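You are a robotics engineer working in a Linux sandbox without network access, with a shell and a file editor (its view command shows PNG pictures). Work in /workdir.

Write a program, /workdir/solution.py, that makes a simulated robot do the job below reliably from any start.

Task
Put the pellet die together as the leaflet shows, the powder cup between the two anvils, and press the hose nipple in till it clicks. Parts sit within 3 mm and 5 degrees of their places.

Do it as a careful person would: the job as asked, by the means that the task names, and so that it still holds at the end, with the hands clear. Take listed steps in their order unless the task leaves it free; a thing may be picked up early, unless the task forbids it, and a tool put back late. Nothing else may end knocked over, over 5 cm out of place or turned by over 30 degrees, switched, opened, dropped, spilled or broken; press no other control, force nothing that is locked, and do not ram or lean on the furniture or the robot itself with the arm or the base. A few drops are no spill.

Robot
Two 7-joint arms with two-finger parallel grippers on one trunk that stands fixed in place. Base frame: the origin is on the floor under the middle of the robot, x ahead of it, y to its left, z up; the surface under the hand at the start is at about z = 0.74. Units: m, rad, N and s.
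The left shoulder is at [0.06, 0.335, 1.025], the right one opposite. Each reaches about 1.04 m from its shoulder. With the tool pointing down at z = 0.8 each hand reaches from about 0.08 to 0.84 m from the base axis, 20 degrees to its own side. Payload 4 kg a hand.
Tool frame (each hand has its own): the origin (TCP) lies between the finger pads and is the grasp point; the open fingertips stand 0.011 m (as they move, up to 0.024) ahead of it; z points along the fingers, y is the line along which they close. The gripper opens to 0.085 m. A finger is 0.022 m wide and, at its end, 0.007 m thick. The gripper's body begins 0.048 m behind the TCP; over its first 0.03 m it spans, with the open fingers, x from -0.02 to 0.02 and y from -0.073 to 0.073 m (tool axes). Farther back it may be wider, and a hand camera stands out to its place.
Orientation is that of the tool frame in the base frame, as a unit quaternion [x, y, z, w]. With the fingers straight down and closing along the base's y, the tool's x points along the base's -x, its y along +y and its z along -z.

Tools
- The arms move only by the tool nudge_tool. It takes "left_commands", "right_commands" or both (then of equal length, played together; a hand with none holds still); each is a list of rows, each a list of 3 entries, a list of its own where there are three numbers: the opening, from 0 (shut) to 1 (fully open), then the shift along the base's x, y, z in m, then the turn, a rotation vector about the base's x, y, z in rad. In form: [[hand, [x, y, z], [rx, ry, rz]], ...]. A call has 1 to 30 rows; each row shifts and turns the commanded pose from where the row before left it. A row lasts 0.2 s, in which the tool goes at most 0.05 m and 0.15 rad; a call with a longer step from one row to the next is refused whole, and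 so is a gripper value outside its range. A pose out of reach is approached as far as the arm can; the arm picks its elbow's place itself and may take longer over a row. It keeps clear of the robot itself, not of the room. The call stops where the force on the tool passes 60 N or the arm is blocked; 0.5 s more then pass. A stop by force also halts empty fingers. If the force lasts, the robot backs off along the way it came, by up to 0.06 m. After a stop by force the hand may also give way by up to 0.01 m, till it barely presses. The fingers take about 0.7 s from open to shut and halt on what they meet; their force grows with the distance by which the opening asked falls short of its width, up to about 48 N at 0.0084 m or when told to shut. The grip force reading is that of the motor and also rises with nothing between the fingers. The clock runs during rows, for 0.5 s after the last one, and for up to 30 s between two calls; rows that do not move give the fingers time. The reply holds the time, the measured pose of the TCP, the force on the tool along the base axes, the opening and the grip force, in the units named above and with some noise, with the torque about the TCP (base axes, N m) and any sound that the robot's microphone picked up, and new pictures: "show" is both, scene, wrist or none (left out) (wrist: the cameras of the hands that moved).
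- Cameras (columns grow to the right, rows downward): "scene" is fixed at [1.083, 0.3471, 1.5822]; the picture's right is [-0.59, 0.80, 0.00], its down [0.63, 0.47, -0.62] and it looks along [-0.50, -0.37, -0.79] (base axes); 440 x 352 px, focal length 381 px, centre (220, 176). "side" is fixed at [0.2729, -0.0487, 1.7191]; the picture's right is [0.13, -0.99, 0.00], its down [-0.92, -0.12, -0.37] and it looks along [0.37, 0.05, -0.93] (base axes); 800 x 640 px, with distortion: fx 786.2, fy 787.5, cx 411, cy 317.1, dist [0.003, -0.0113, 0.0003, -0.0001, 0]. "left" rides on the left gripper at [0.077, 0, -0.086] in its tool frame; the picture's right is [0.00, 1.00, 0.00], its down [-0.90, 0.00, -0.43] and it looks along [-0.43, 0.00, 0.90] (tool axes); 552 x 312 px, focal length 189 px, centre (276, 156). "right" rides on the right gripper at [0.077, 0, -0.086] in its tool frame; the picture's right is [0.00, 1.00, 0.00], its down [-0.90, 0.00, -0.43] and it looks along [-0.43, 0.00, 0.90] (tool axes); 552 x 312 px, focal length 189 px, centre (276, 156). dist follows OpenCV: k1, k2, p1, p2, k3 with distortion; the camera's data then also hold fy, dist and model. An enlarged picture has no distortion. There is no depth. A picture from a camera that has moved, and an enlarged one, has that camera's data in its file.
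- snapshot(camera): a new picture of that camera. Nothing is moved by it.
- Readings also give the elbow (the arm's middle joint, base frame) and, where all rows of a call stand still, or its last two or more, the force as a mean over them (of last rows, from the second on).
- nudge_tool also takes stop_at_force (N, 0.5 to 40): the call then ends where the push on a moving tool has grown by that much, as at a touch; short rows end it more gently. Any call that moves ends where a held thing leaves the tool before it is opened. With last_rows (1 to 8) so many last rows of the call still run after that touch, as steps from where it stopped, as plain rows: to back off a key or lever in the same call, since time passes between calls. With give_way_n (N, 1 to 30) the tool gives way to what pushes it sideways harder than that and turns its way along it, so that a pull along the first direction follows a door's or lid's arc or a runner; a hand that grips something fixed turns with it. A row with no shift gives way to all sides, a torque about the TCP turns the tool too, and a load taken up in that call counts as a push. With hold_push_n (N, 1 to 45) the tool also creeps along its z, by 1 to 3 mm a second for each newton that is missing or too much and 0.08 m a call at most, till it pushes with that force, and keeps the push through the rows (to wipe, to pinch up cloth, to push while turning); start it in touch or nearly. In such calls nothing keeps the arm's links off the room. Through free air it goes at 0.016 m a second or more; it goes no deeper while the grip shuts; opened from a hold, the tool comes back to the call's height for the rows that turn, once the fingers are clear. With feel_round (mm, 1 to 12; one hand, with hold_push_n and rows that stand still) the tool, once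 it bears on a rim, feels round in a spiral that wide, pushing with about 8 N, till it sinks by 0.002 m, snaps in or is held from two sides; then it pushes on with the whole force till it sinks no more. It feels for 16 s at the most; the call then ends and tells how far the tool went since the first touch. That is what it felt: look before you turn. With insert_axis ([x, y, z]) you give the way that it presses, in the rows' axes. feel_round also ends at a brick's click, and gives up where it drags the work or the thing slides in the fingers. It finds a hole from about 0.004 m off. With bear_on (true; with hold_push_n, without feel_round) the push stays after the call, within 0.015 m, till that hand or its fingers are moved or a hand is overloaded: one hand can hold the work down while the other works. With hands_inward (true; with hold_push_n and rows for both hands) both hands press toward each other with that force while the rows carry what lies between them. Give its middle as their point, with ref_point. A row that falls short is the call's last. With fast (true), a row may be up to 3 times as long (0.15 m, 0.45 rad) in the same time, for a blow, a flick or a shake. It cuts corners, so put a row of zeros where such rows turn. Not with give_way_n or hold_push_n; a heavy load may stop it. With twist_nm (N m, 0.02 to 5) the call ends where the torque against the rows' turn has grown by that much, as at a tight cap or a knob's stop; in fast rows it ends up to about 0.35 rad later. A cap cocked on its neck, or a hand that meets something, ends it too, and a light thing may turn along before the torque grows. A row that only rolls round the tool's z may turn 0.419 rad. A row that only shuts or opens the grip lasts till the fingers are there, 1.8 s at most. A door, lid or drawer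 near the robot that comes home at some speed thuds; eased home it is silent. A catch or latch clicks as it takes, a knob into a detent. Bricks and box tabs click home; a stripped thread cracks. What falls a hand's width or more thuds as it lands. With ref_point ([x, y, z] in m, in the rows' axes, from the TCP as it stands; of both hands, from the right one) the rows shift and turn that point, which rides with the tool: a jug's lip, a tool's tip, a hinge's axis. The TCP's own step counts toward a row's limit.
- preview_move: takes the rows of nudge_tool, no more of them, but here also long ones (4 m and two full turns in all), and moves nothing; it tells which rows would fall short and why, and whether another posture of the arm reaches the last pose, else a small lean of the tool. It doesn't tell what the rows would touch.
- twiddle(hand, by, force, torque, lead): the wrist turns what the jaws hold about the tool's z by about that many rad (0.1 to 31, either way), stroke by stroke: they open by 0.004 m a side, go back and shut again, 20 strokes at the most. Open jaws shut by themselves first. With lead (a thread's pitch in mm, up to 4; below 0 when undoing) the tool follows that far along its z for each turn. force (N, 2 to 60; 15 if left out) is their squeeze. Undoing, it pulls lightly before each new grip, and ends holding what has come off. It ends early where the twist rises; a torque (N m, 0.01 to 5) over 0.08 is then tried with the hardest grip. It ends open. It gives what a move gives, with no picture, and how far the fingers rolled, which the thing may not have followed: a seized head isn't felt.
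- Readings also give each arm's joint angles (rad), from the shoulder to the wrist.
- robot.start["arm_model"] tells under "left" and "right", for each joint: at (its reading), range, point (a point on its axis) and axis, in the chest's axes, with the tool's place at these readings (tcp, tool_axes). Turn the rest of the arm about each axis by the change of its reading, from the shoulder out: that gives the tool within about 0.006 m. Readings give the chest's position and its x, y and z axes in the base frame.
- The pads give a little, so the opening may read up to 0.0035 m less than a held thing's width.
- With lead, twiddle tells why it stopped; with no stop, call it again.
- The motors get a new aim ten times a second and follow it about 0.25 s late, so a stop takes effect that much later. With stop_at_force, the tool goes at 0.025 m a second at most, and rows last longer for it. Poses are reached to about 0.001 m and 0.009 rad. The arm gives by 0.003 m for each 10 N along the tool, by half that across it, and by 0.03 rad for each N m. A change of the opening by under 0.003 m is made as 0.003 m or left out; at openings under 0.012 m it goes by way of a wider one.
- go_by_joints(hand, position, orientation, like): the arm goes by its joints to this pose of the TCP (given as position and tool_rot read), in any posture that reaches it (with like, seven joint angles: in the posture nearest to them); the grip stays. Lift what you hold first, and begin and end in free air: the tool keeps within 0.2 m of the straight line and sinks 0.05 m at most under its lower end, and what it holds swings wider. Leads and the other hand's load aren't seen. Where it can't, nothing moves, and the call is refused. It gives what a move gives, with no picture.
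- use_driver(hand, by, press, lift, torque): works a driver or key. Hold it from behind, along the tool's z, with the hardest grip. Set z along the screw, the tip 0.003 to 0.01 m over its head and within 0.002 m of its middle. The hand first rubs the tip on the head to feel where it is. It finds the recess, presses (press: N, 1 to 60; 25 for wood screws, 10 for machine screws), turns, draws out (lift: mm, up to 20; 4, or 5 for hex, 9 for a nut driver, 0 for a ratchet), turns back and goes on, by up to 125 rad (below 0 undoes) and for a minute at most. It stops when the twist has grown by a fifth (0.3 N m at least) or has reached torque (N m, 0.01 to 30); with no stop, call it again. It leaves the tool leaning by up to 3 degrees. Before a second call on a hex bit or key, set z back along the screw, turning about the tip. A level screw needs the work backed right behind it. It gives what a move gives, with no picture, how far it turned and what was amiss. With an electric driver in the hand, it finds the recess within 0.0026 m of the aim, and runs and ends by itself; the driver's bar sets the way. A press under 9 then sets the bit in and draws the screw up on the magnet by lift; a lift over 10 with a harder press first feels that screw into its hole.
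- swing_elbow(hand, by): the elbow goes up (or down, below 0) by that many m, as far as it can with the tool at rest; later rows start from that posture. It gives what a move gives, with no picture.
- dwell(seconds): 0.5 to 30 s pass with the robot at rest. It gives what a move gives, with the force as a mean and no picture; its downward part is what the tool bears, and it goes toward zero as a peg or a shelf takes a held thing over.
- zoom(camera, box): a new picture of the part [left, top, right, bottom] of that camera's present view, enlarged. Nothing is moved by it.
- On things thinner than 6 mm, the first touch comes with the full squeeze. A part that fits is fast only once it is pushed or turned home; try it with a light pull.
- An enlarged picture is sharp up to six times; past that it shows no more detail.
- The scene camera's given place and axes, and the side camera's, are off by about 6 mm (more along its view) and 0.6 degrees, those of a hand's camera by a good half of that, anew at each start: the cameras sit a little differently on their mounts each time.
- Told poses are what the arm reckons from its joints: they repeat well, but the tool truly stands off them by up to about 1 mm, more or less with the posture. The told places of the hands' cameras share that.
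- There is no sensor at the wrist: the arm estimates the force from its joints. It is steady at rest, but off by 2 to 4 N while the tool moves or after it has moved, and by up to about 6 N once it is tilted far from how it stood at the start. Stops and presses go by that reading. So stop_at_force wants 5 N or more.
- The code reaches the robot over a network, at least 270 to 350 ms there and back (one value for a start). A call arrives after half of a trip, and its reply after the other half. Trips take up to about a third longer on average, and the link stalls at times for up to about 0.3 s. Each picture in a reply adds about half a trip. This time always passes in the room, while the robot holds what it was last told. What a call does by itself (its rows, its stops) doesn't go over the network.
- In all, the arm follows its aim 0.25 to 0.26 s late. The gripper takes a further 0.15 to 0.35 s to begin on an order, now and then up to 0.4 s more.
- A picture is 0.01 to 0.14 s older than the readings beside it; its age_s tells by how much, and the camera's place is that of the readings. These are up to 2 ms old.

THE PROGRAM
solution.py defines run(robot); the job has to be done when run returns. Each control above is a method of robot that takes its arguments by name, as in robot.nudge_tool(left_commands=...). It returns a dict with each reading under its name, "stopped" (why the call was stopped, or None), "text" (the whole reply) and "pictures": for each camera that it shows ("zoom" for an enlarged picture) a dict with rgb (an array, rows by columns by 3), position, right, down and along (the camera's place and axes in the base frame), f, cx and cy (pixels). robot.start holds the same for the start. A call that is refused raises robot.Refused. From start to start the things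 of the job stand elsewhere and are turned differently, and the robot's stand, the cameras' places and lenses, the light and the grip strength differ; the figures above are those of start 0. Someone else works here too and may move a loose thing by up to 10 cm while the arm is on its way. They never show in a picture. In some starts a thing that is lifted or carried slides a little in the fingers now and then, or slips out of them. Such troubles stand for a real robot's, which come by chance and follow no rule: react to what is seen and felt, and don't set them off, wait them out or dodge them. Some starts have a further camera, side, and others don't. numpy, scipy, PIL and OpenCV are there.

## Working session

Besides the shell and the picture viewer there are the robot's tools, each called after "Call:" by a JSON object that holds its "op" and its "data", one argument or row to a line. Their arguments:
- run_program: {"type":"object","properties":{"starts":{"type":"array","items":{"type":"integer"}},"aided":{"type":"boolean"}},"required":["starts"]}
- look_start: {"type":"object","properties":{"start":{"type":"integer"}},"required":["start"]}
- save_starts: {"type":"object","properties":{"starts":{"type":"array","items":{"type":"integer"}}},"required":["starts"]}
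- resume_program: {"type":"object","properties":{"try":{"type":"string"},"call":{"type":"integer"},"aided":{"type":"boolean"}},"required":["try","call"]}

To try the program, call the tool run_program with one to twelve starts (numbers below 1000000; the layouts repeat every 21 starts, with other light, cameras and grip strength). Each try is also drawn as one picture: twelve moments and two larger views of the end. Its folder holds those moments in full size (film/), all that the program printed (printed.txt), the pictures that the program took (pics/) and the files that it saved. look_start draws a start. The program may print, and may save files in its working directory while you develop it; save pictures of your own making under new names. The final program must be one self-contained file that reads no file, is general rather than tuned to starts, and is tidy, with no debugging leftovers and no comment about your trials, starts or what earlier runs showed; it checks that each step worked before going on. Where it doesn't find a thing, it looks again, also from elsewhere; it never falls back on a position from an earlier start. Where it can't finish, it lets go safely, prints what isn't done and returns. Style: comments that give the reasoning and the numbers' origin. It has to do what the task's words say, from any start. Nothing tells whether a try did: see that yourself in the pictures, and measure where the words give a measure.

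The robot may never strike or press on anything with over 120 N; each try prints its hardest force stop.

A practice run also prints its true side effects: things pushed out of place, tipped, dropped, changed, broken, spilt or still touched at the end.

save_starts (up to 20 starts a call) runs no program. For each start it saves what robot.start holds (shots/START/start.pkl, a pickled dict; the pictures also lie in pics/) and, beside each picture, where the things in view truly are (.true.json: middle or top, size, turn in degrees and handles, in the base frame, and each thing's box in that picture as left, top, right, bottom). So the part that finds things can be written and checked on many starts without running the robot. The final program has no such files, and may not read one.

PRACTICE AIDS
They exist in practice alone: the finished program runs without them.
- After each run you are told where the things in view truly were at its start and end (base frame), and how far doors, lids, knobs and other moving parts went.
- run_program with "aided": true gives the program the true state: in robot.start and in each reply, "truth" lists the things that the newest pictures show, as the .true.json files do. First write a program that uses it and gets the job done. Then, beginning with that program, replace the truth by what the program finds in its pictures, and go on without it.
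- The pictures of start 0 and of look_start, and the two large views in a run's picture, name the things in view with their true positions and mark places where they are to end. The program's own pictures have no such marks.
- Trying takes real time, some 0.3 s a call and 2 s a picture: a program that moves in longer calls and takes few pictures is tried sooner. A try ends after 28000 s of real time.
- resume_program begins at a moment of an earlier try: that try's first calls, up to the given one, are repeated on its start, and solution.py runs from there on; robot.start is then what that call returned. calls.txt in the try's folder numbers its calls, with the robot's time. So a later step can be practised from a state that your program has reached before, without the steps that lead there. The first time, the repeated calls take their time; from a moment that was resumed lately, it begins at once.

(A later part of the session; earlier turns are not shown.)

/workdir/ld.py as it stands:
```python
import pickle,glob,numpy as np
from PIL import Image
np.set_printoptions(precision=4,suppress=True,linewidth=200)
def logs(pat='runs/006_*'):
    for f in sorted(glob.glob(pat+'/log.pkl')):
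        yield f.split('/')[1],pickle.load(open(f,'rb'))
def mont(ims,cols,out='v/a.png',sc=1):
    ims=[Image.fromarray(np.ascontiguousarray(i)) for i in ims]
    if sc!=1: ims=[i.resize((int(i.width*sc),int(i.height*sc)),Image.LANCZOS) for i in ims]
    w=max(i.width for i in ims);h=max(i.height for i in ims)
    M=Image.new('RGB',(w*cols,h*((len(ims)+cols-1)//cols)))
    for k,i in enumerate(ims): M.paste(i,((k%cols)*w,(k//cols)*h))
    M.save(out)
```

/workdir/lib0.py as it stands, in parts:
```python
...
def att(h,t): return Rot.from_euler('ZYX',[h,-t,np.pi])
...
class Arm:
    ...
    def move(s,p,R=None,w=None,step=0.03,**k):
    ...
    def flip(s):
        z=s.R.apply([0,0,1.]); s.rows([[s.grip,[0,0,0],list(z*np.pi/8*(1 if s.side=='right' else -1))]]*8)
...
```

View /workdir/v/a.png

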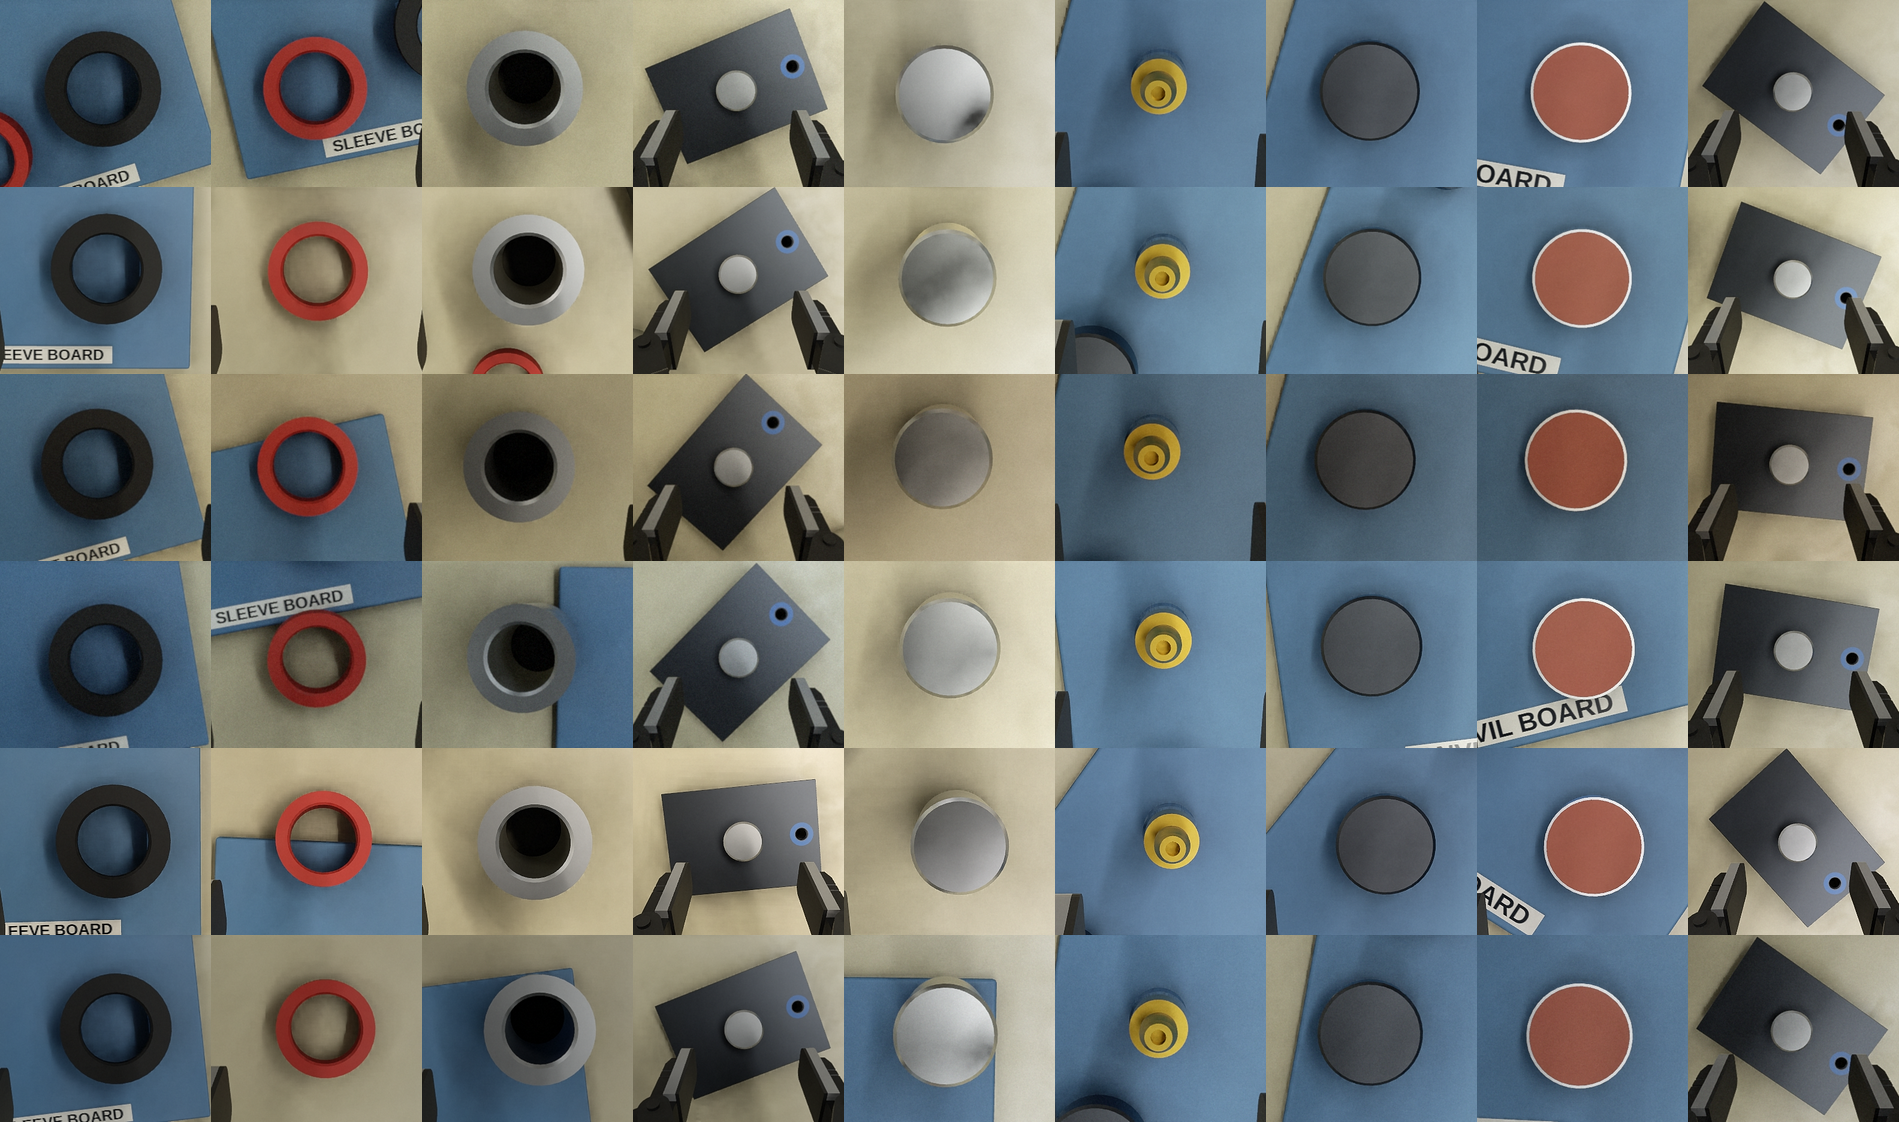

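```bash
cd /workdir; cat > t1.py <<'E'
from ld import *
import cv2
from scipy.spatial.transform import Rotation as Rot
from scipy.ndimage import map_coordinates
from scipy.optimize import least_squares
# mount
M=[]
for s in range(40):
    st=pickle.load(open(f'shots/{s}/start.pkl','rb'))
    for h in ('left','right'):
        p=st['pictures'][h]; R=Rot.from_quat(st[h+'_tool_rot']).inv()
        M.append(np.r_[R.apply(p['position']-st[h+'_position']),R.apply(p['along']),R.apply(p['right']),p['f'],p['cx']])
M=np.array(M); print(M.mean(0),M.std(0))
pos=M.mean(0)[:3]; a=np.arctan2(-M.mean(0)[3],M.mean(0)[5]); print(np.degrees(a))
AX=np.array([[0,1,0],[-np.cos(a),0,-np.sin(a)],[-np.sin(a),0,np.cos(a)]])
def proj(p,P,sh):
    q=(P-pos-sh)@AX.T; return q[:,:2]/q[:,2:]*p['f']+[p['cx']-.5,p['cy']-.5]
ims=[];rows=[]
for n,d in logs():
    for e in d['log']:
        if e['tag']!='fingers': continue
        p=e['pic']; g=p['rgb'].astype(np.float32).mean(2); g=cv2.GaussianBlur(g,(0,0),.8)
        bg=np.median(g[20:140,180:380]); m=g<bg*.55
        # inner silhouette
        o=[]
        for sgn in (-1,1):
            pts=[]
            for v in range(60,215):
                r=g[v,276::sgn]; b=np.nonzero(r<bg*.4)[0]
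                if len(b) and b[0]>100:
                    k=b[0]; gr=-np.gradient(r); j=k-4+np.argmax(gr[k-4:k+3]); 
                    j=j+.5*(gr[j-1]-gr[j+1])/(gr[j-1]-2*gr[j]+gr[j+1]); pts.append((276+sgn*j,v))
            pts=np.array(pts); 
            top=pts[0,1]
            A=pts[(pts[:,1]>top+12)&(pts[:,1]<top+40)]; B=pts[(pts[:,1]>top+75)]
            la=np.polyfit(A[:,1],A[:,0],1); lb=np.polyfit(B[:,1],B[:,0],1)
            v=(lb[1]-la[1])/(la[0]-lb[0]); u=np.polyval(la,v)
            ut=int(pts[2,0]+sgn*14); col=g[int(top)-10:int(top)+10,ut]; gr=np.abs(np.gradient(col)); j=np.argmax(gr[1:-1])+1
            o+=[u,v,la[0],lb[0],top-10+j]
        rows.append(o)
rows=np.array(rows); print(rows[:6]); print(rows.mean(0),rows.std(0))
print(proj(p,np.array([[-.011,-.04265,.011],[-.011,.04265,.011],[.011,.04265,.011],[-.011,.04265,-.02]]),0),p['f'],p['cx'],p['cy'])
E
python3 t1.py
```

```text
[  0.0768   0.      -0.0862  -0.4301  -0.0002   0.9028  -0.0001   1.       0.0001 189.3    276.    ] [0.0003 0.0003 0.0005 0.0008 0.0009 0.0004 0.001  0.     0.001  0.     0.    ]
25.477073962366973
[[107.986  153.5068   0.1994  -0.464   93.     435.7375 153.5256  -0.1783   0.4306  91.    ]
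 [114.766  151.1625   0.172   -0.4589  92.     433.1972 153.8035  -0.1869   0.429   93.    ]
 [126.0934 137.0677   0.1746  -0.4278  82.     435.8503 137.0534  -0.1798   0.4587  78.    ]
 [119.2726 152.1367   0.1761  -0.4263  97.     434.3059 152.3473  -0.19     0.4335  93.    ]
 [106.5718 151.0313   0.1937  -0.4632  95.     418.8627 151.5134  -0.1683   0.3965  93.    ]
 [108.1989 153.9738   0.202   -0.4567  95.     433.1759 151.7407  -0.1705   0.4369  90.    ]]
[115.9548 156.3111   0.1869  -0.4348  98.1    438.2919 156.1857  -0.1879   0.4411  95.6   ] [9.7386 9.9237 0.0113 0.0294 8.8482 9.7048 9.8327 0.0113 0.0225 9.3081]
[[113.9817 156.7258]
 [436.7691 156.7258]
 [449.9216  86.9994]
 [483.0526 262.3425]] 474.9 276.0 15.5
```

```bash
cd /workdir; cat > vis.py <<'E'
import cv2
import numpy as np
from scipy.ndimage import map_coordinates
from scipy.spatial.transform import Rotation as Rot
UP=np.array([0,0,1.])
def unit(v): 
    v=np.asarray(v,float); return v/np.linalg.norm(v,axis=-1,keepdims=True)
class View:
    def __init__(s,pic):
        s.rgb=pic['rgb'].astype(np.float32); s.position=np.array(pic['position'],float)
        s.axes=np.array([pic['right'],pic['down'],pic['along']],float); s.f=pic['f']; s.centre=np.array([pic['cx'],pic['cy']])-.5
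        s.smooth=cv2.GaussianBlur(s.rgb,(0,0),.8)
    def project(s,P):
        q=(P-s.position)@s.axes.T
        return q[...,:2]/q[...,2:]*s.f+s.centre
    def sample(s,uv,im=None):
        im=s.smooth if im is None else im
        m=uv.reshape(-1,uv.shape[-2],2).astype(np.float32)
        return cv2.remap(im,m,None,cv2.INTER_LINEAR,borderMode=cv2.BORDER_REPLICATE).reshape(uv.shape[:-1]+im.shape[2:])
    def edges(s,uv,n,reach):
        t=np.arange(-reach-1,reach+1.01,.5)
        c=s.sample(uv[:,None]+t[:,None]*n[:,None])
        g=np.linalg.norm(c[:,2:]-c[:,:-2],axis=2); t=t[1:-1]
        peak=(g[:,1:-1]>=g[:,2:])&(g[:,1:-1]>=g[:,:-2])
        k=1+np.argmax(peak*np.sqrt(g[:,1:-1])*np.exp(-(t[1:-1]/reach)**2),axis=1); i=np.arange(len(k))
        a,b,c=g[i,k-1],g[i,k],g[i,k+1]
        return t[k]+.25*(a-c)/np.minimum(a-2*b+c,-1e-3),b*peak.any(1)
def fit(view,model,x,sigma,reaches,prior=None):
    prior=x.copy() if prior is None else prior
    for reach in reaches:
        uv,n=model(x); off,g=view.edges(uv,n,reach)
        J=np.stack([((model(x+d)[0]-uv)*n).sum(1)/1e-5 for d in np.eye(len(x))*1e-5],1)
        step=np.zeros(len(x))
        for _ in range(5):
            w=np.minimum(g/10,1)/(1+((off-J@step)/(reach/5))**2)/4
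            H=J.T@(J*w[:,None])+np.diag(1/sigma**2)
            step=np.linalg.solve(H,J.T@(w*off)+(prior-x)/sigma**2)
        x=x+step
    return x,off-J@step,g
E
cat > t2.py <<'E'
from ld import *
from vis import *
a=np.radians(25.48); POS=np.array([.0768,0,-.0862]); AX=np.array([[0,1,0],[-np.cos(a),0,-np.sin(a)],[-np.sin(a),0,np.cos(a)]])
def calib(pic,opening,six=False):
    v=View(pic); v.position=POS.copy(); v.axes=AX.copy()
    t=np.linspace(0,1,24)[:,None]; P=[];D=[]
    for s in (-1,1):
        y=s*opening/2
        for A,B in (([-.006,y,.011],[.005,y,.011]),([-.011,y,.006],[-.011,y,-.016])):
            A,B=np.array(A),np.array(B); P.append(A+t*(B-A)); D.append(0*t+unit(B-A))
    P=np.vstack(P);D=np.vstack(D)
    def model(x):
        v.position=POS+x[:3]
        if six: v.axes=AX@Rot.from_rotvec(x[3:]).as_matrix().T
        uv=v.project(P); d=unit(v.project(P+D*1e-4)-uv); return uv,d[:,::-1]*[1,-1]
    # coarse: dark/bright step
    g=v.smooth.mean(2); best=None
    S=np.mgrid[-9:9.1:1,-9:9.1:1,-9:9.1:1].reshape(3,-1).T*1e-3
    side=np.sign(P[:,1:2])*[0,.0008,0]
    sc=(v.sample(v.project(P-side-S[:,None]),g)-v.sample(v.project(P+side-S[:,None]),g)).mean(1)
    x0=np.r_[S[sc.argmax()],[0,0,0]][:6 if six else 3]
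    x,res,g=fit(v,model,x0,np.array([.003]*3+[.006]*3)[:len(x0)],[5,3,2,2],0*x0)
    return x,res.std()
def cview(pic,x):
    v=View(pic); R=v.axes.T@AX
    v.position=v.position+R@x[:3]
    if len(x)>3: v.axes=AX@Rot.from_rotvec(x[3:]).as_matrix().T@R.T
    return v
def ringpts(c,ax,r,dz,n=96):
    e1=unit(np.cross([0,1,0],ax)); e2=np.cross(ax,e1); t=np.arange(n)*2*np.pi/n
    rad=np.cos(t)[:,None]*e1+np.sin(t)[:,None]*e2
    return c+ax*dz+r*rad,np.cross(ax,rad),rad
if __name__=='__main__':
  out={}
  for n,d in logs():
    C={}
    for e in d['log']:
        if e['tag']=='fingers':
            x3,r3=calib(e['pic'],e['open']); x6,r6=calib(e['pic'],e['open'],True); C[e['side']]=(x3,x6)
            print(n,x3*1e3,round(r3,2),x6[:3]*1e3,np.degrees(x6[3:]),round(r6,2))
    out[n]=C
  pickle.dump(out,open('cal.pkl','wb'))
E
python3 t2.py
```

```text
006_start42 [-2.0392  1.0161  1.0666] 0.15 [-2.0039  1.0687  1.1039] [ 0.0414 -0.021  -0.0105] 0.15
006_start42 [ 0.8392  0.2736 -1.9087] 1293.56 [ 0.0519  0.5339 -1.9156] [ 0.2981 -0.0048 -0.2783] 0.16
006_start44 [-1.1474 -1.4901 -6.3976] 0.14 [-0.9611 -1.3991 -6.2409] [ 0.0034 -0.1251  0.0525] 0.14
006_start44 [ 1.1711 -0.3735 -2.9151] 0.17 [ 1.2371 -0.3629 -2.8549] [ 0.0443 -0.054  -0.0435] 0.16
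006_start45 [ 1.4011  3.4658 -3.6343] 0.12 [ 1.4606  3.202  -3.6021] [-0.0524 -0.0333 -0.1059] 0.11
006_start45 [-1.4207  1.3097  0.4467] 0.49 [-1.7007  1.188   0.4045] [-0.2224 -0.0154  0.1971] 0.15
006_start46 [-1.222   3.1664  0.915 ] 0.13 [-1.1621  2.9613  0.953 ] [-0.0057 -0.0259 -0.1229] 0.15
006_start46 [ 1.2645  0.3894 -5.4421] 0.19 [ 1.4191  0.3132 -5.3649] [-0.1198 -0.0943  0.0865] 0.17
006_start47 [2.7437 0.3286 0.5322] 0.48 [2.9225 0.5044 0.446 ] [ 0.2004  0.0664 -0.1414] 0.14
006_start47 [-1.8729 -1.0766  0.5107] 0.14 [-1.8166 -1.0099  0.5595] [ 0.0496 -0.0428 -0.0102] 0.14
006_start48 [ 0.9326 -3.8262  0.2432] 0.2 [ 1.0001 -3.5854  0.3011] [-0.0784  0.0163  0.228 ] 0.14
006_start48 [ 2.0664 -3.4009 -1.826 ] 4.66 [ 2.7493 -3.443  -1.841 ] [-0.2132  0.0311  0.3106] 0.16
006_start49 [ 0.6783  1.2449 -5.3157] 0.21 [ 0.8239  1.2446 -5.2812] [ 0.1459 -0.0738 -0.1611] 0.15
006_start49 [ 0.5862 -0.7863  1.013 ] 0.13 [ 0.5244 -0.7889  0.9636] [ 0.0914  0.0324 -0.0924] 0.15
006_start50 [-3.0822  0.7972  3.6271] 0.14 [-3.0849  0.8586  3.6246] [ 0.0381  0.0027 -0.0059] 0.13
006_start50 [-2.1991 -1.0442 -0.6435] 0.12 [-2.1388 -0.9172 -0.5878] [-0.007  -0.0501  0.0865] 0.14
006_start51 [ 2.4991 -5.3747 -3.4444] 0.35 [ 2.7574 -5.1634 -3.4137] [-0.0696 -0.0148  0.2321] 0.14
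006_start51 [-1.2592  0.6341  7.8793] 0.12 [-1.3915  0.5954  7.7422] [-0.0072  0.1078 -0.0155] 0.13
006_start52 [ 0.1119 -3.5626  8.521 ] 0.16 [-0.0436 -3.2341  8.3117] [0.0598 0.1536 0.1456] 0.13
006_start52 [-0.8626 -0.027   2.3333] 0.13 [-0.9039  0.0232  2.3203] [-0.0065  0.0146  0.0396] 0.14
```

```bash
cd /workdir; sed -i 's/return t\[k\]+.25\*(a-c)\/np.minimum(a-2\*b+c,-1e-3),/return t[k]+np.clip(.25*(a-c)\/np.minimum(a-2*b+c,-1e-3),-.25,.25),/' vis.py; python3 t2.py >/dev/null; cat > t3.py <<'E'
from t2 import *
from scipy.signal import find_peaks
CAL=pickle.load(open('cal.pkl','rb'))
MAIN={'base seal':(.026,0),'sealing collar':(.023,0),'die sleeve':(.026,0),'die base':(.016,-.0015),'die plunger':(.016,-.0015),'hose nipple':(.008,-.014),'die anvil':(.016,-.001),'garnet powder cup':(.016,0)}
res={}
for n,d in logs():
    for e in d['log']:
        if not e['tag'].startswith('near'): continue
        k=e['tag'][5:]; t=d['T'][k][0]
        if t['tilt']: continue
        v=cview(e['pic'],CAL[n][e['side']][1]); c0=np.array([*t['centre'][:2],t['foot_top_z'][1]])
        r,dz=MAIN[k]
        S=np.mgrid[-3:3.1:.2,-3:3.1:.2,0:1].reshape(3,-1).T*1e-3
        P,D,N=ringpts(c0,UP,r,dz)
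        sc=sum(np.sqrt(np.linalg.norm(v.sample(v.project(P+N*(o+.0003)+S[:,None]))-v.sample(v.project(P+N*(o-.0003)+S[:,None])),axis=2)).mean(1) for o in (0,-.0005,-.001,-.0015))
        def model(x):
            P,D,N=ringpts(x,UP,r,dz); uv=v.project(P); dd=unit(v.project(P+D*1e-4)-uv); return uv,dd[:,::-1]*[1,-1]
        x,rs,g=fit(v,model,c0+S[sc.argmax()],np.array([.003,.003,.003]),[5,3,2,2])
        rr=np.arange(.001,.028,.00005); P,D,N=ringpts(x,UP,r,0)
        im=v.sample(v.project(x+rr[:,None,None]*N)); gr=np.linalg.norm(im[2:]-im[:-2],axis=2); gr=np.sqrt(gr).mean(1)
        pk,pr=find_peaks(gr,prominence=.35)
        res.setdefault(k,[]).append(((x-c0)*1e3,np.median(abs(rs)),rr[1:-1][pk]*1e3,np.linalg.norm(v.position-x)))
for k,l in res.items():
    print(k,'mean',np.mean([a[0] for a in l],0),'std',np.std([a[0] for a in l],0),'res',np.mean([a[1] for a in l]).round(2),'D',round(l[0][3],3))
    for a in l[:5]: print('   ',a[0].round(1),a[2].round(2))
E
python3 t3.py
```

```text
base seal mean [ 0.2523  0.4793 -0.1741] std [0.5865 0.3057 0.4404] res 0.1 D 0.177
    [0.3 0.5 0.3] [ 9.25 16.3  17.4  26.  ]
    [0.6 1.2 0.2] [16.3 17.4 26. ]
    [-0.2  0.4 -0.9] [16.3 17.4 26. ]
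    [ 0.4  0.1 -0.5] [16.25 17.4  26.  ]
    [-0.5  0.2 -0.7] [16.35 17.35 26.  ]
sealing collar mean [-0.0042  0.3719  0.2682] std [0.8228 0.4632 0.4625] res 0.12 D 0.176
    [ 0.7 -0.3  1.3] [16.1 17.3 23. ]
    [-0.3  1.   0.2] [16.2  17.35 23.  ]
    [-0.5  0.9  0.3] [16.1  17.25 23.  ]
    [-0.8 -0.2 -0. ] [16.15 17.35 23.  ]
    [-0.1  0.7 -0.3] [16.2  17.35 22.95]
die sleeve mean [0.0401 0.2507 0.2465] std [0.6634 0.6189 0.4067] res 0.11 D 0.177
    [0.5 0.3 0.6] [16.15 17.85 26.  ]
    [0.3 1.2 0.5] [16.1  17.85 26.  ]
    [-0.8  0.8 -0.6] [16.1  17.85 26.  ]
    [-0.2 -0.   0.2] [16.1  17.85 26.  ]
    [-0.2  0.6  0. ] [16.15 17.85 26.  ]
die base mean [-0.1654  0.7679 -2.0761] std [0.6342 0.623  1.7169] res 0.41 D 0.176
    [0.8 0.2 1.4] [15.95]
    [-1.1  0.7 -3.2] [15.5]
    [ 0.5  2.3 -1.4] [15.65]
    [-1.   0.6 -3.9] [15.6]
    [-0.4  1.3  0.4] [15.7]
die plunger mean [-0.4043  0.093  -0.3796] std [0.8042 0.5273 0.3822] res 0.12 D 0.184
    [-1.6  0.5 -0. ] [14.8  15.85]
    [-1.1  0.2 -1.3] [14.8 15.8]
    [ 0.6  0.9 -0.2] [14.75 15.85]
    [ 0.6  0.  -0.8] [14.75 15.85]
    [-0.2  0.8 -0.2] [14.8  15.85]
hose nipple mean [ 0.9815  0.1427 -0.5209] std [0.6129 0.6004 0.4645] res 0.94 D 0.18
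    [ 0.2 -0.   0.2] [1.95 4.25 6.9 ]
    [ 0.9 -0.3 -1.5] [2.   4.4  7.05]
    [ 1.4  1.1 -0.2] [2.5  4.8  7.85]
    [ 1.9  0.9 -0.3] [2.3  4.75 7.1 ]
    [ 1.8 -0.  -0.7] [1.8  4.2  7.05]
die anvil mean [-0.3289  0.19   -0.9381] std [0.7452 0.4491 0.4642] res 0.1 D 0.181
    [-1.7  0.2 -0.7] [15.05 15.9 ]
    [-0.9 -0.1 -2. ] [15.05 15.9 ]
    [ 0.4  0.3 -0.6] [15.05 15.9 ]
    [ 0.7  0.6 -1.5] [15.05 15.9 ]
    [ 0.2  0.8 -0.8] [15.  15.9]
garnet powder cup mean [-0.3943  0.3771  0.1232] std [0.6669 0.3089 0.4026] res 0.08 D 0.18
    [-1.3  0.2  0.4] [15.1 16. ]
    [-1.4  0.6 -0.7] [15.1 16. ]
    [0.5 0.5 0.4] [15.1 16. ]
    [ 0.5  0.6 -0.1] [15.1  16.   18.15]
    [-0.4  0.6  0.2] [15.15 16.  ]
```

```bash
cd /workdir; cat > t4.py <<'E'
from t2 import *
from scipy.signal import find_peaks
CAL=pickle.load(open('cal.pkl','rb'))
def circ(v,c0,r,sig=(.003,.003,.0001),rng=3):
    S=np.mgrid[-rng:rng+.1:.2,-rng:rng+.1:.2,0:1].reshape(3,-1).T*1e-3
    P,D,N=ringpts(c0,UP,r,0,48)
    sc=np.sqrt(np.linalg.norm(v.sample(v.project(P+N*(.0004)+S[:,None]))-v.sample(v.project(P+N*(-.0004)+S[:,None])),axis=2)).mean(1)
    def model(x):
        P,D,N=ringpts(x[:3],UP,x[3],0); uv=v.project(P); dd=unit(v.project(P+D*1e-4)-uv); return uv,dd[:,::-1]*[1,-1]
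    return fit(v,model,np.r_[c0+S[sc.argmax()],r],np.array([*sig,.001]),[3,2,1.5,1.5])[0]
def prof(v,x,r0,r1):
    rr=np.arange(r0,r1,.00005); P,D,N=ringpts(x,UP,1,0)
    im=v.sample(v.project(x+rr[:,None,None]*N)); gr=np.sqrt(np.linalg.norm(im[2:]-im[:-2],axis=2)).mean(1)
    return (rr[1:-1][find_peaks(gr,prominence=.15)[0]]*1e3).round(2)
for n,d in list(logs())[:6]:
    for e in d['log']:
        if e['tag']=='near die base' and e['side']=='left':
            t=d['T']['die base'][0]; v=cview(e['pic'],CAL[n][e['side']][1]); y=np.radians(t['yaw']); u=np.array([np.cos(y),np.sin(y),0])
            b=circ(v,np.array([*t['centre'][:2],.776]),.0148); p=circ(v,np.array([*t['centre'][:2],.76])+u*.048,.009,rng=5)
            print(n,'boss r',b[3].round(4),prof(v,b[:3],.012,.019),'port',p[3].round(4),(p-b)[:3]@u,np.cross(u,(p-b)[:3])[2].round(4),prof(v,p[:3],.002,.011))
        if e['tag']=='near hose nipple':
            t=d['T']['hose nipple'][0]; v=cview(e['pic'],CAL[n][e['side']][1])
            a=circ(v,np.array([*t['centre'][:2],.791]),.002); b=circ(v,np.array([*t['centre'][:2],.776]),.008)
            print('   nip',prof(v,a[:3],.001,.006),a[3].round(4),b[3].round(4),(a-b)[:2]*1e3,(v.position-a[:3]))
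E
python3 t4.py
cat lib0.py > solution.py; cat >> solution.py <<'E'
def run(robot):
    R=Arm(robot,'right'); R.flip()
    Q=att(.5,.35); G=np.array([.69,.03,.90])
    R.move(G,Q); print(R.err)
    rng=np.random.default_rng(0)
    def rel(d,n,still=0,**k):
        global C
        p0=R.p; R.rows([[1,list(np.array(d)/n),[0,0,0]]]*n+[[1,[0,0,0],[0,0,0]]]*still,**k); C=C+d
        return ((R.p-C)*1e3).round(1)
    global C; C=G.copy()
    for i in range(4):
        o=[rel([-.04,-.03,.02],3),rel([.04,.03,-.02],3),rel([0,0,0],1),rel([0,0,0],4),rel([0,0,-.01],5),rel([0,0,-.006],6),rel([0,0,-.006],3,stop_at_force=8),rel([0,0,.022],2,3)]
        print(*o)
E
```

```text
006_start42 boss r 0.0152 [15.25] port 0.0089 0.05363054708104497 -0.0036 [8.5]
   nip [1.45 1.95 3.55 4.2 ] 0.0019 0.0081 [0.1578 0.0304] [0.0262 0.0043 0.1788]
006_start44 boss r 0.0153 [15.4] port 0.0087 0.05191438431669782 -0.0034 [7.95]
   nip [1.35 1.95 3.5  4.1  5.55] 0.0019 0.008 [0.0503 0.0001] [0.0256 0.0065 0.1808]
006_start45 boss r 0.0152 [15.3] port 0.009 0.0470597493421347 -0.0014 [6.65]
   nip [1.45 1.95 3.55 4.2 ] 0.0019 0.008 [0.0058 0.033 ] [0.0228 0.0037 0.1773]
006_start46 boss r 0.0152 [15.4] port 0.0089 0.05068953746847413 -0.0036 [6.8]
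   nip [1.9  3.55] 0.0019 0.008 [-0.0981 -0.0134] [0.0232 0.0067 0.1819]
006_start47 boss r 0.0153 [15.4] port 0.0089 0.05372526433776598 0.0024 [8.5]
   nip [1.45 1.95 3.5  4.2 ] 0.0019 0.008 [-0.0034 -0.0181] [0.0236 0.0026 0.1765]
006_start48 boss r 0.0152 [15.3] port 0.0089 0.05465519892220129 -0.0016 [8.15]
   nip [1.95 3.5  3.95 5.5 ] 0.0019 0.008 [ 0.0951 -0.0076] [0.0259 0.0105 0.1798]
```

Call:
{"op": "run_program", "data": {
  "starts": [4]
}}

```text
start 4: the program ran to its end; ended at 57 s after 34 calls; force stops 0; side effects: none; picture: runs/007_start4/film.png
truly, at the start (base frame, m): die base middle [0.696, 0.068, 0.758], turned -105.0 degrees; base seal middle [0.709, 0.34, 0.756], turned -99.0 degrees; die sleeve middle [0.665, 0.216, 0.769], turned 144.0 degrees; sealing collar middle [0.686, 0.417, 0.751], turned 104.0 degrees; die anvil middle [0.705, -0.108, 0.753], turned -90.0 degrees; die anvil middle [0.765, -0.185, 0.753], turned -90.0 degrees; garnet powder cup middle [0.679, -0.179, 0.752], turned 103.0 degrees; die plunger middle [0.811, 0.048, 0.765], turned 121.0 degrees; hose nipple middle [0.765, -0.11, 0.77], turned -90.0 degrees
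truly, at the end (base frame, m): die base middle [0.696, 0.068, 0.758], turned -105.0 degrees; base seal middle [0.709, 0.34, 0.756], turned -99.0 degrees; die sleeve middle [0.665, 0.216, 0.769], turned 144.0 degrees; sealing collar middle [0.686, 0.417, 0.751], turned 104.0 degrees; die anvil middle [0.705, -0.108, 0.753], turned -90.0 degrees; die anvil middle [0.765, -0.185, 0.753], turned -90.0 degrees; garnet powder cup middle [0.679, -0.179, 0.752], turned 103.0 degrees; die plunger middle [0.811, 0.048, 0.765], turned 121.0 degrees; hose nipple middle [0.765, -0.11, 0.77], turned -90.0 degrees; anvil board middle [0.76, -0.15, 0.75], turned -90.0 degrees; leaflet middle [1.036, 0.13, 0.873], turned -89.0 degrees; sleeve board middle [0.766, 0.364, 0.747], turned -99.0 degrees
[ 0.8  0.3 -1.1]
[-0.9  0.1 -1.1] [ 0.2 -0.3 -0.8] [-0.8 -0.4 -1.2] [-0.8 -0.4 -1.2] [ 0.  0. -1.] [ 0.1  0.2 -1.2] [ 0.3  0.2 -0.7] [ 0.1  0.1 -0.8]
[-0.7  0.2 -0.6] [ 0.2 -0.5 -0.3] [ 0.4  0.3 -0.9] [ 0.4  0.3 -0.8] [ 0.2  0.  -0.6] [ 0.8  0.1 -0.9] [-0.5  0.3 -1.3] [ 0.  -0.3 -1. ]
[-0.4  0.2 -1.2] [ 0.1 -0.2 -0.5] [ 0.   0.  -1.1] [ 0.   0.  -1.1] [-0.3 -0.2 -1.1] [-0.1  0.5 -1. ] [-0.1  0.5 -1. ] [ 0.1  0.2 -0.4]
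[-0.7 -0.4 -0.9] [ 0.3  0.3 -1.3] [-0.5  0.6 -1. ] [-0.5  0.6 -1.1] [-0.6  0.2 -1. ] [ 0.2  0.3 -0.6] [ 0.3  0.1 -0.9] [-0.3  0.4 -0.6]
```

```bash
cd /workdir; sed -i 's/+u\*.048,.009,rng=5/+u*.051,.009,rng=9/; /hose nipple.:$/,$d' t4.py; python3 t4.py; python3 - <<'E'
from ld import *
L=list(logs())
mont([e['pic']['rgb'] for n,d in L[:2] for e in d['log'] if e['tag']=='near die base'],2)
E
```

```text
006_start42 boss r 0.0152 [15.25] port 0.0089 0.05359823440550338 -0.0036 [8.45]
006_start44 boss r 0.0153 [15.4] port 0.0088 0.05187331184264447 -0.0034 [8.05]
006_start45 boss r 0.0152 [15.3] port 0.009 0.047127745494160336 -0.0014 [6.6]
006_start46 boss r 0.0152 [15.4] port 0.0089 0.05062293267098643 -0.0036 [6.75]
006_start47 boss r 0.0153 [15.4] port 0.0089 0.05371988127870228 0.0023 [8.15]
006_start48 boss r 0.0152 [15.3] port 0.0088 0.05454895086507069 -0.0017 [8.05]
```

View /workdir/v/a.png

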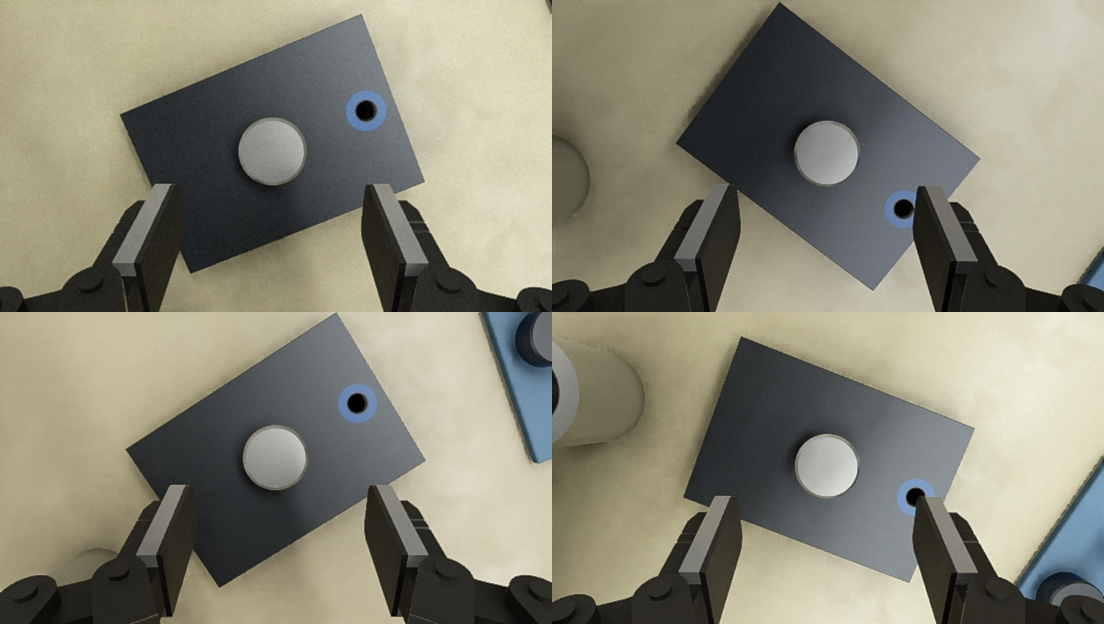

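```bash
cd /workdir; sed -i 's/+u\*.051,.009,rng=9/+u*.051,.0102,rng=6/; s/prof(v,p\[:3\],.002,.011)/prof(v,p[:3],.002,.012)/' t4.py; python3 t4.py
```

```text
006_start42 boss r 0.0152 [15.25] port 0.0102 0.051544893999415274 -0.0003 [ 5.35 10.15]
006_start44 boss r 0.0153 [15.4] port 0.0101 0.0514340107175089 0.0003 [ 5.25 10.15]
006_start45 boss r 0.0152 [15.3] port 0.0101 0.050905687270382964 0.0001 [ 5.05 10.15]
006_start46 boss r 0.0152 [15.4] port 0.0101 0.05115497868267737 0.0003 [ 5.3  10.15]
006_start47 boss r 0.0153 [15.4] port 0.0101 0.05094972274677275 -0.0006 [ 5.15 10.05]
006_start48 boss r 0.0152 [15.3] port 0.0101 0.051448637484822396 0.0001 [ 5.3  10.15]
```

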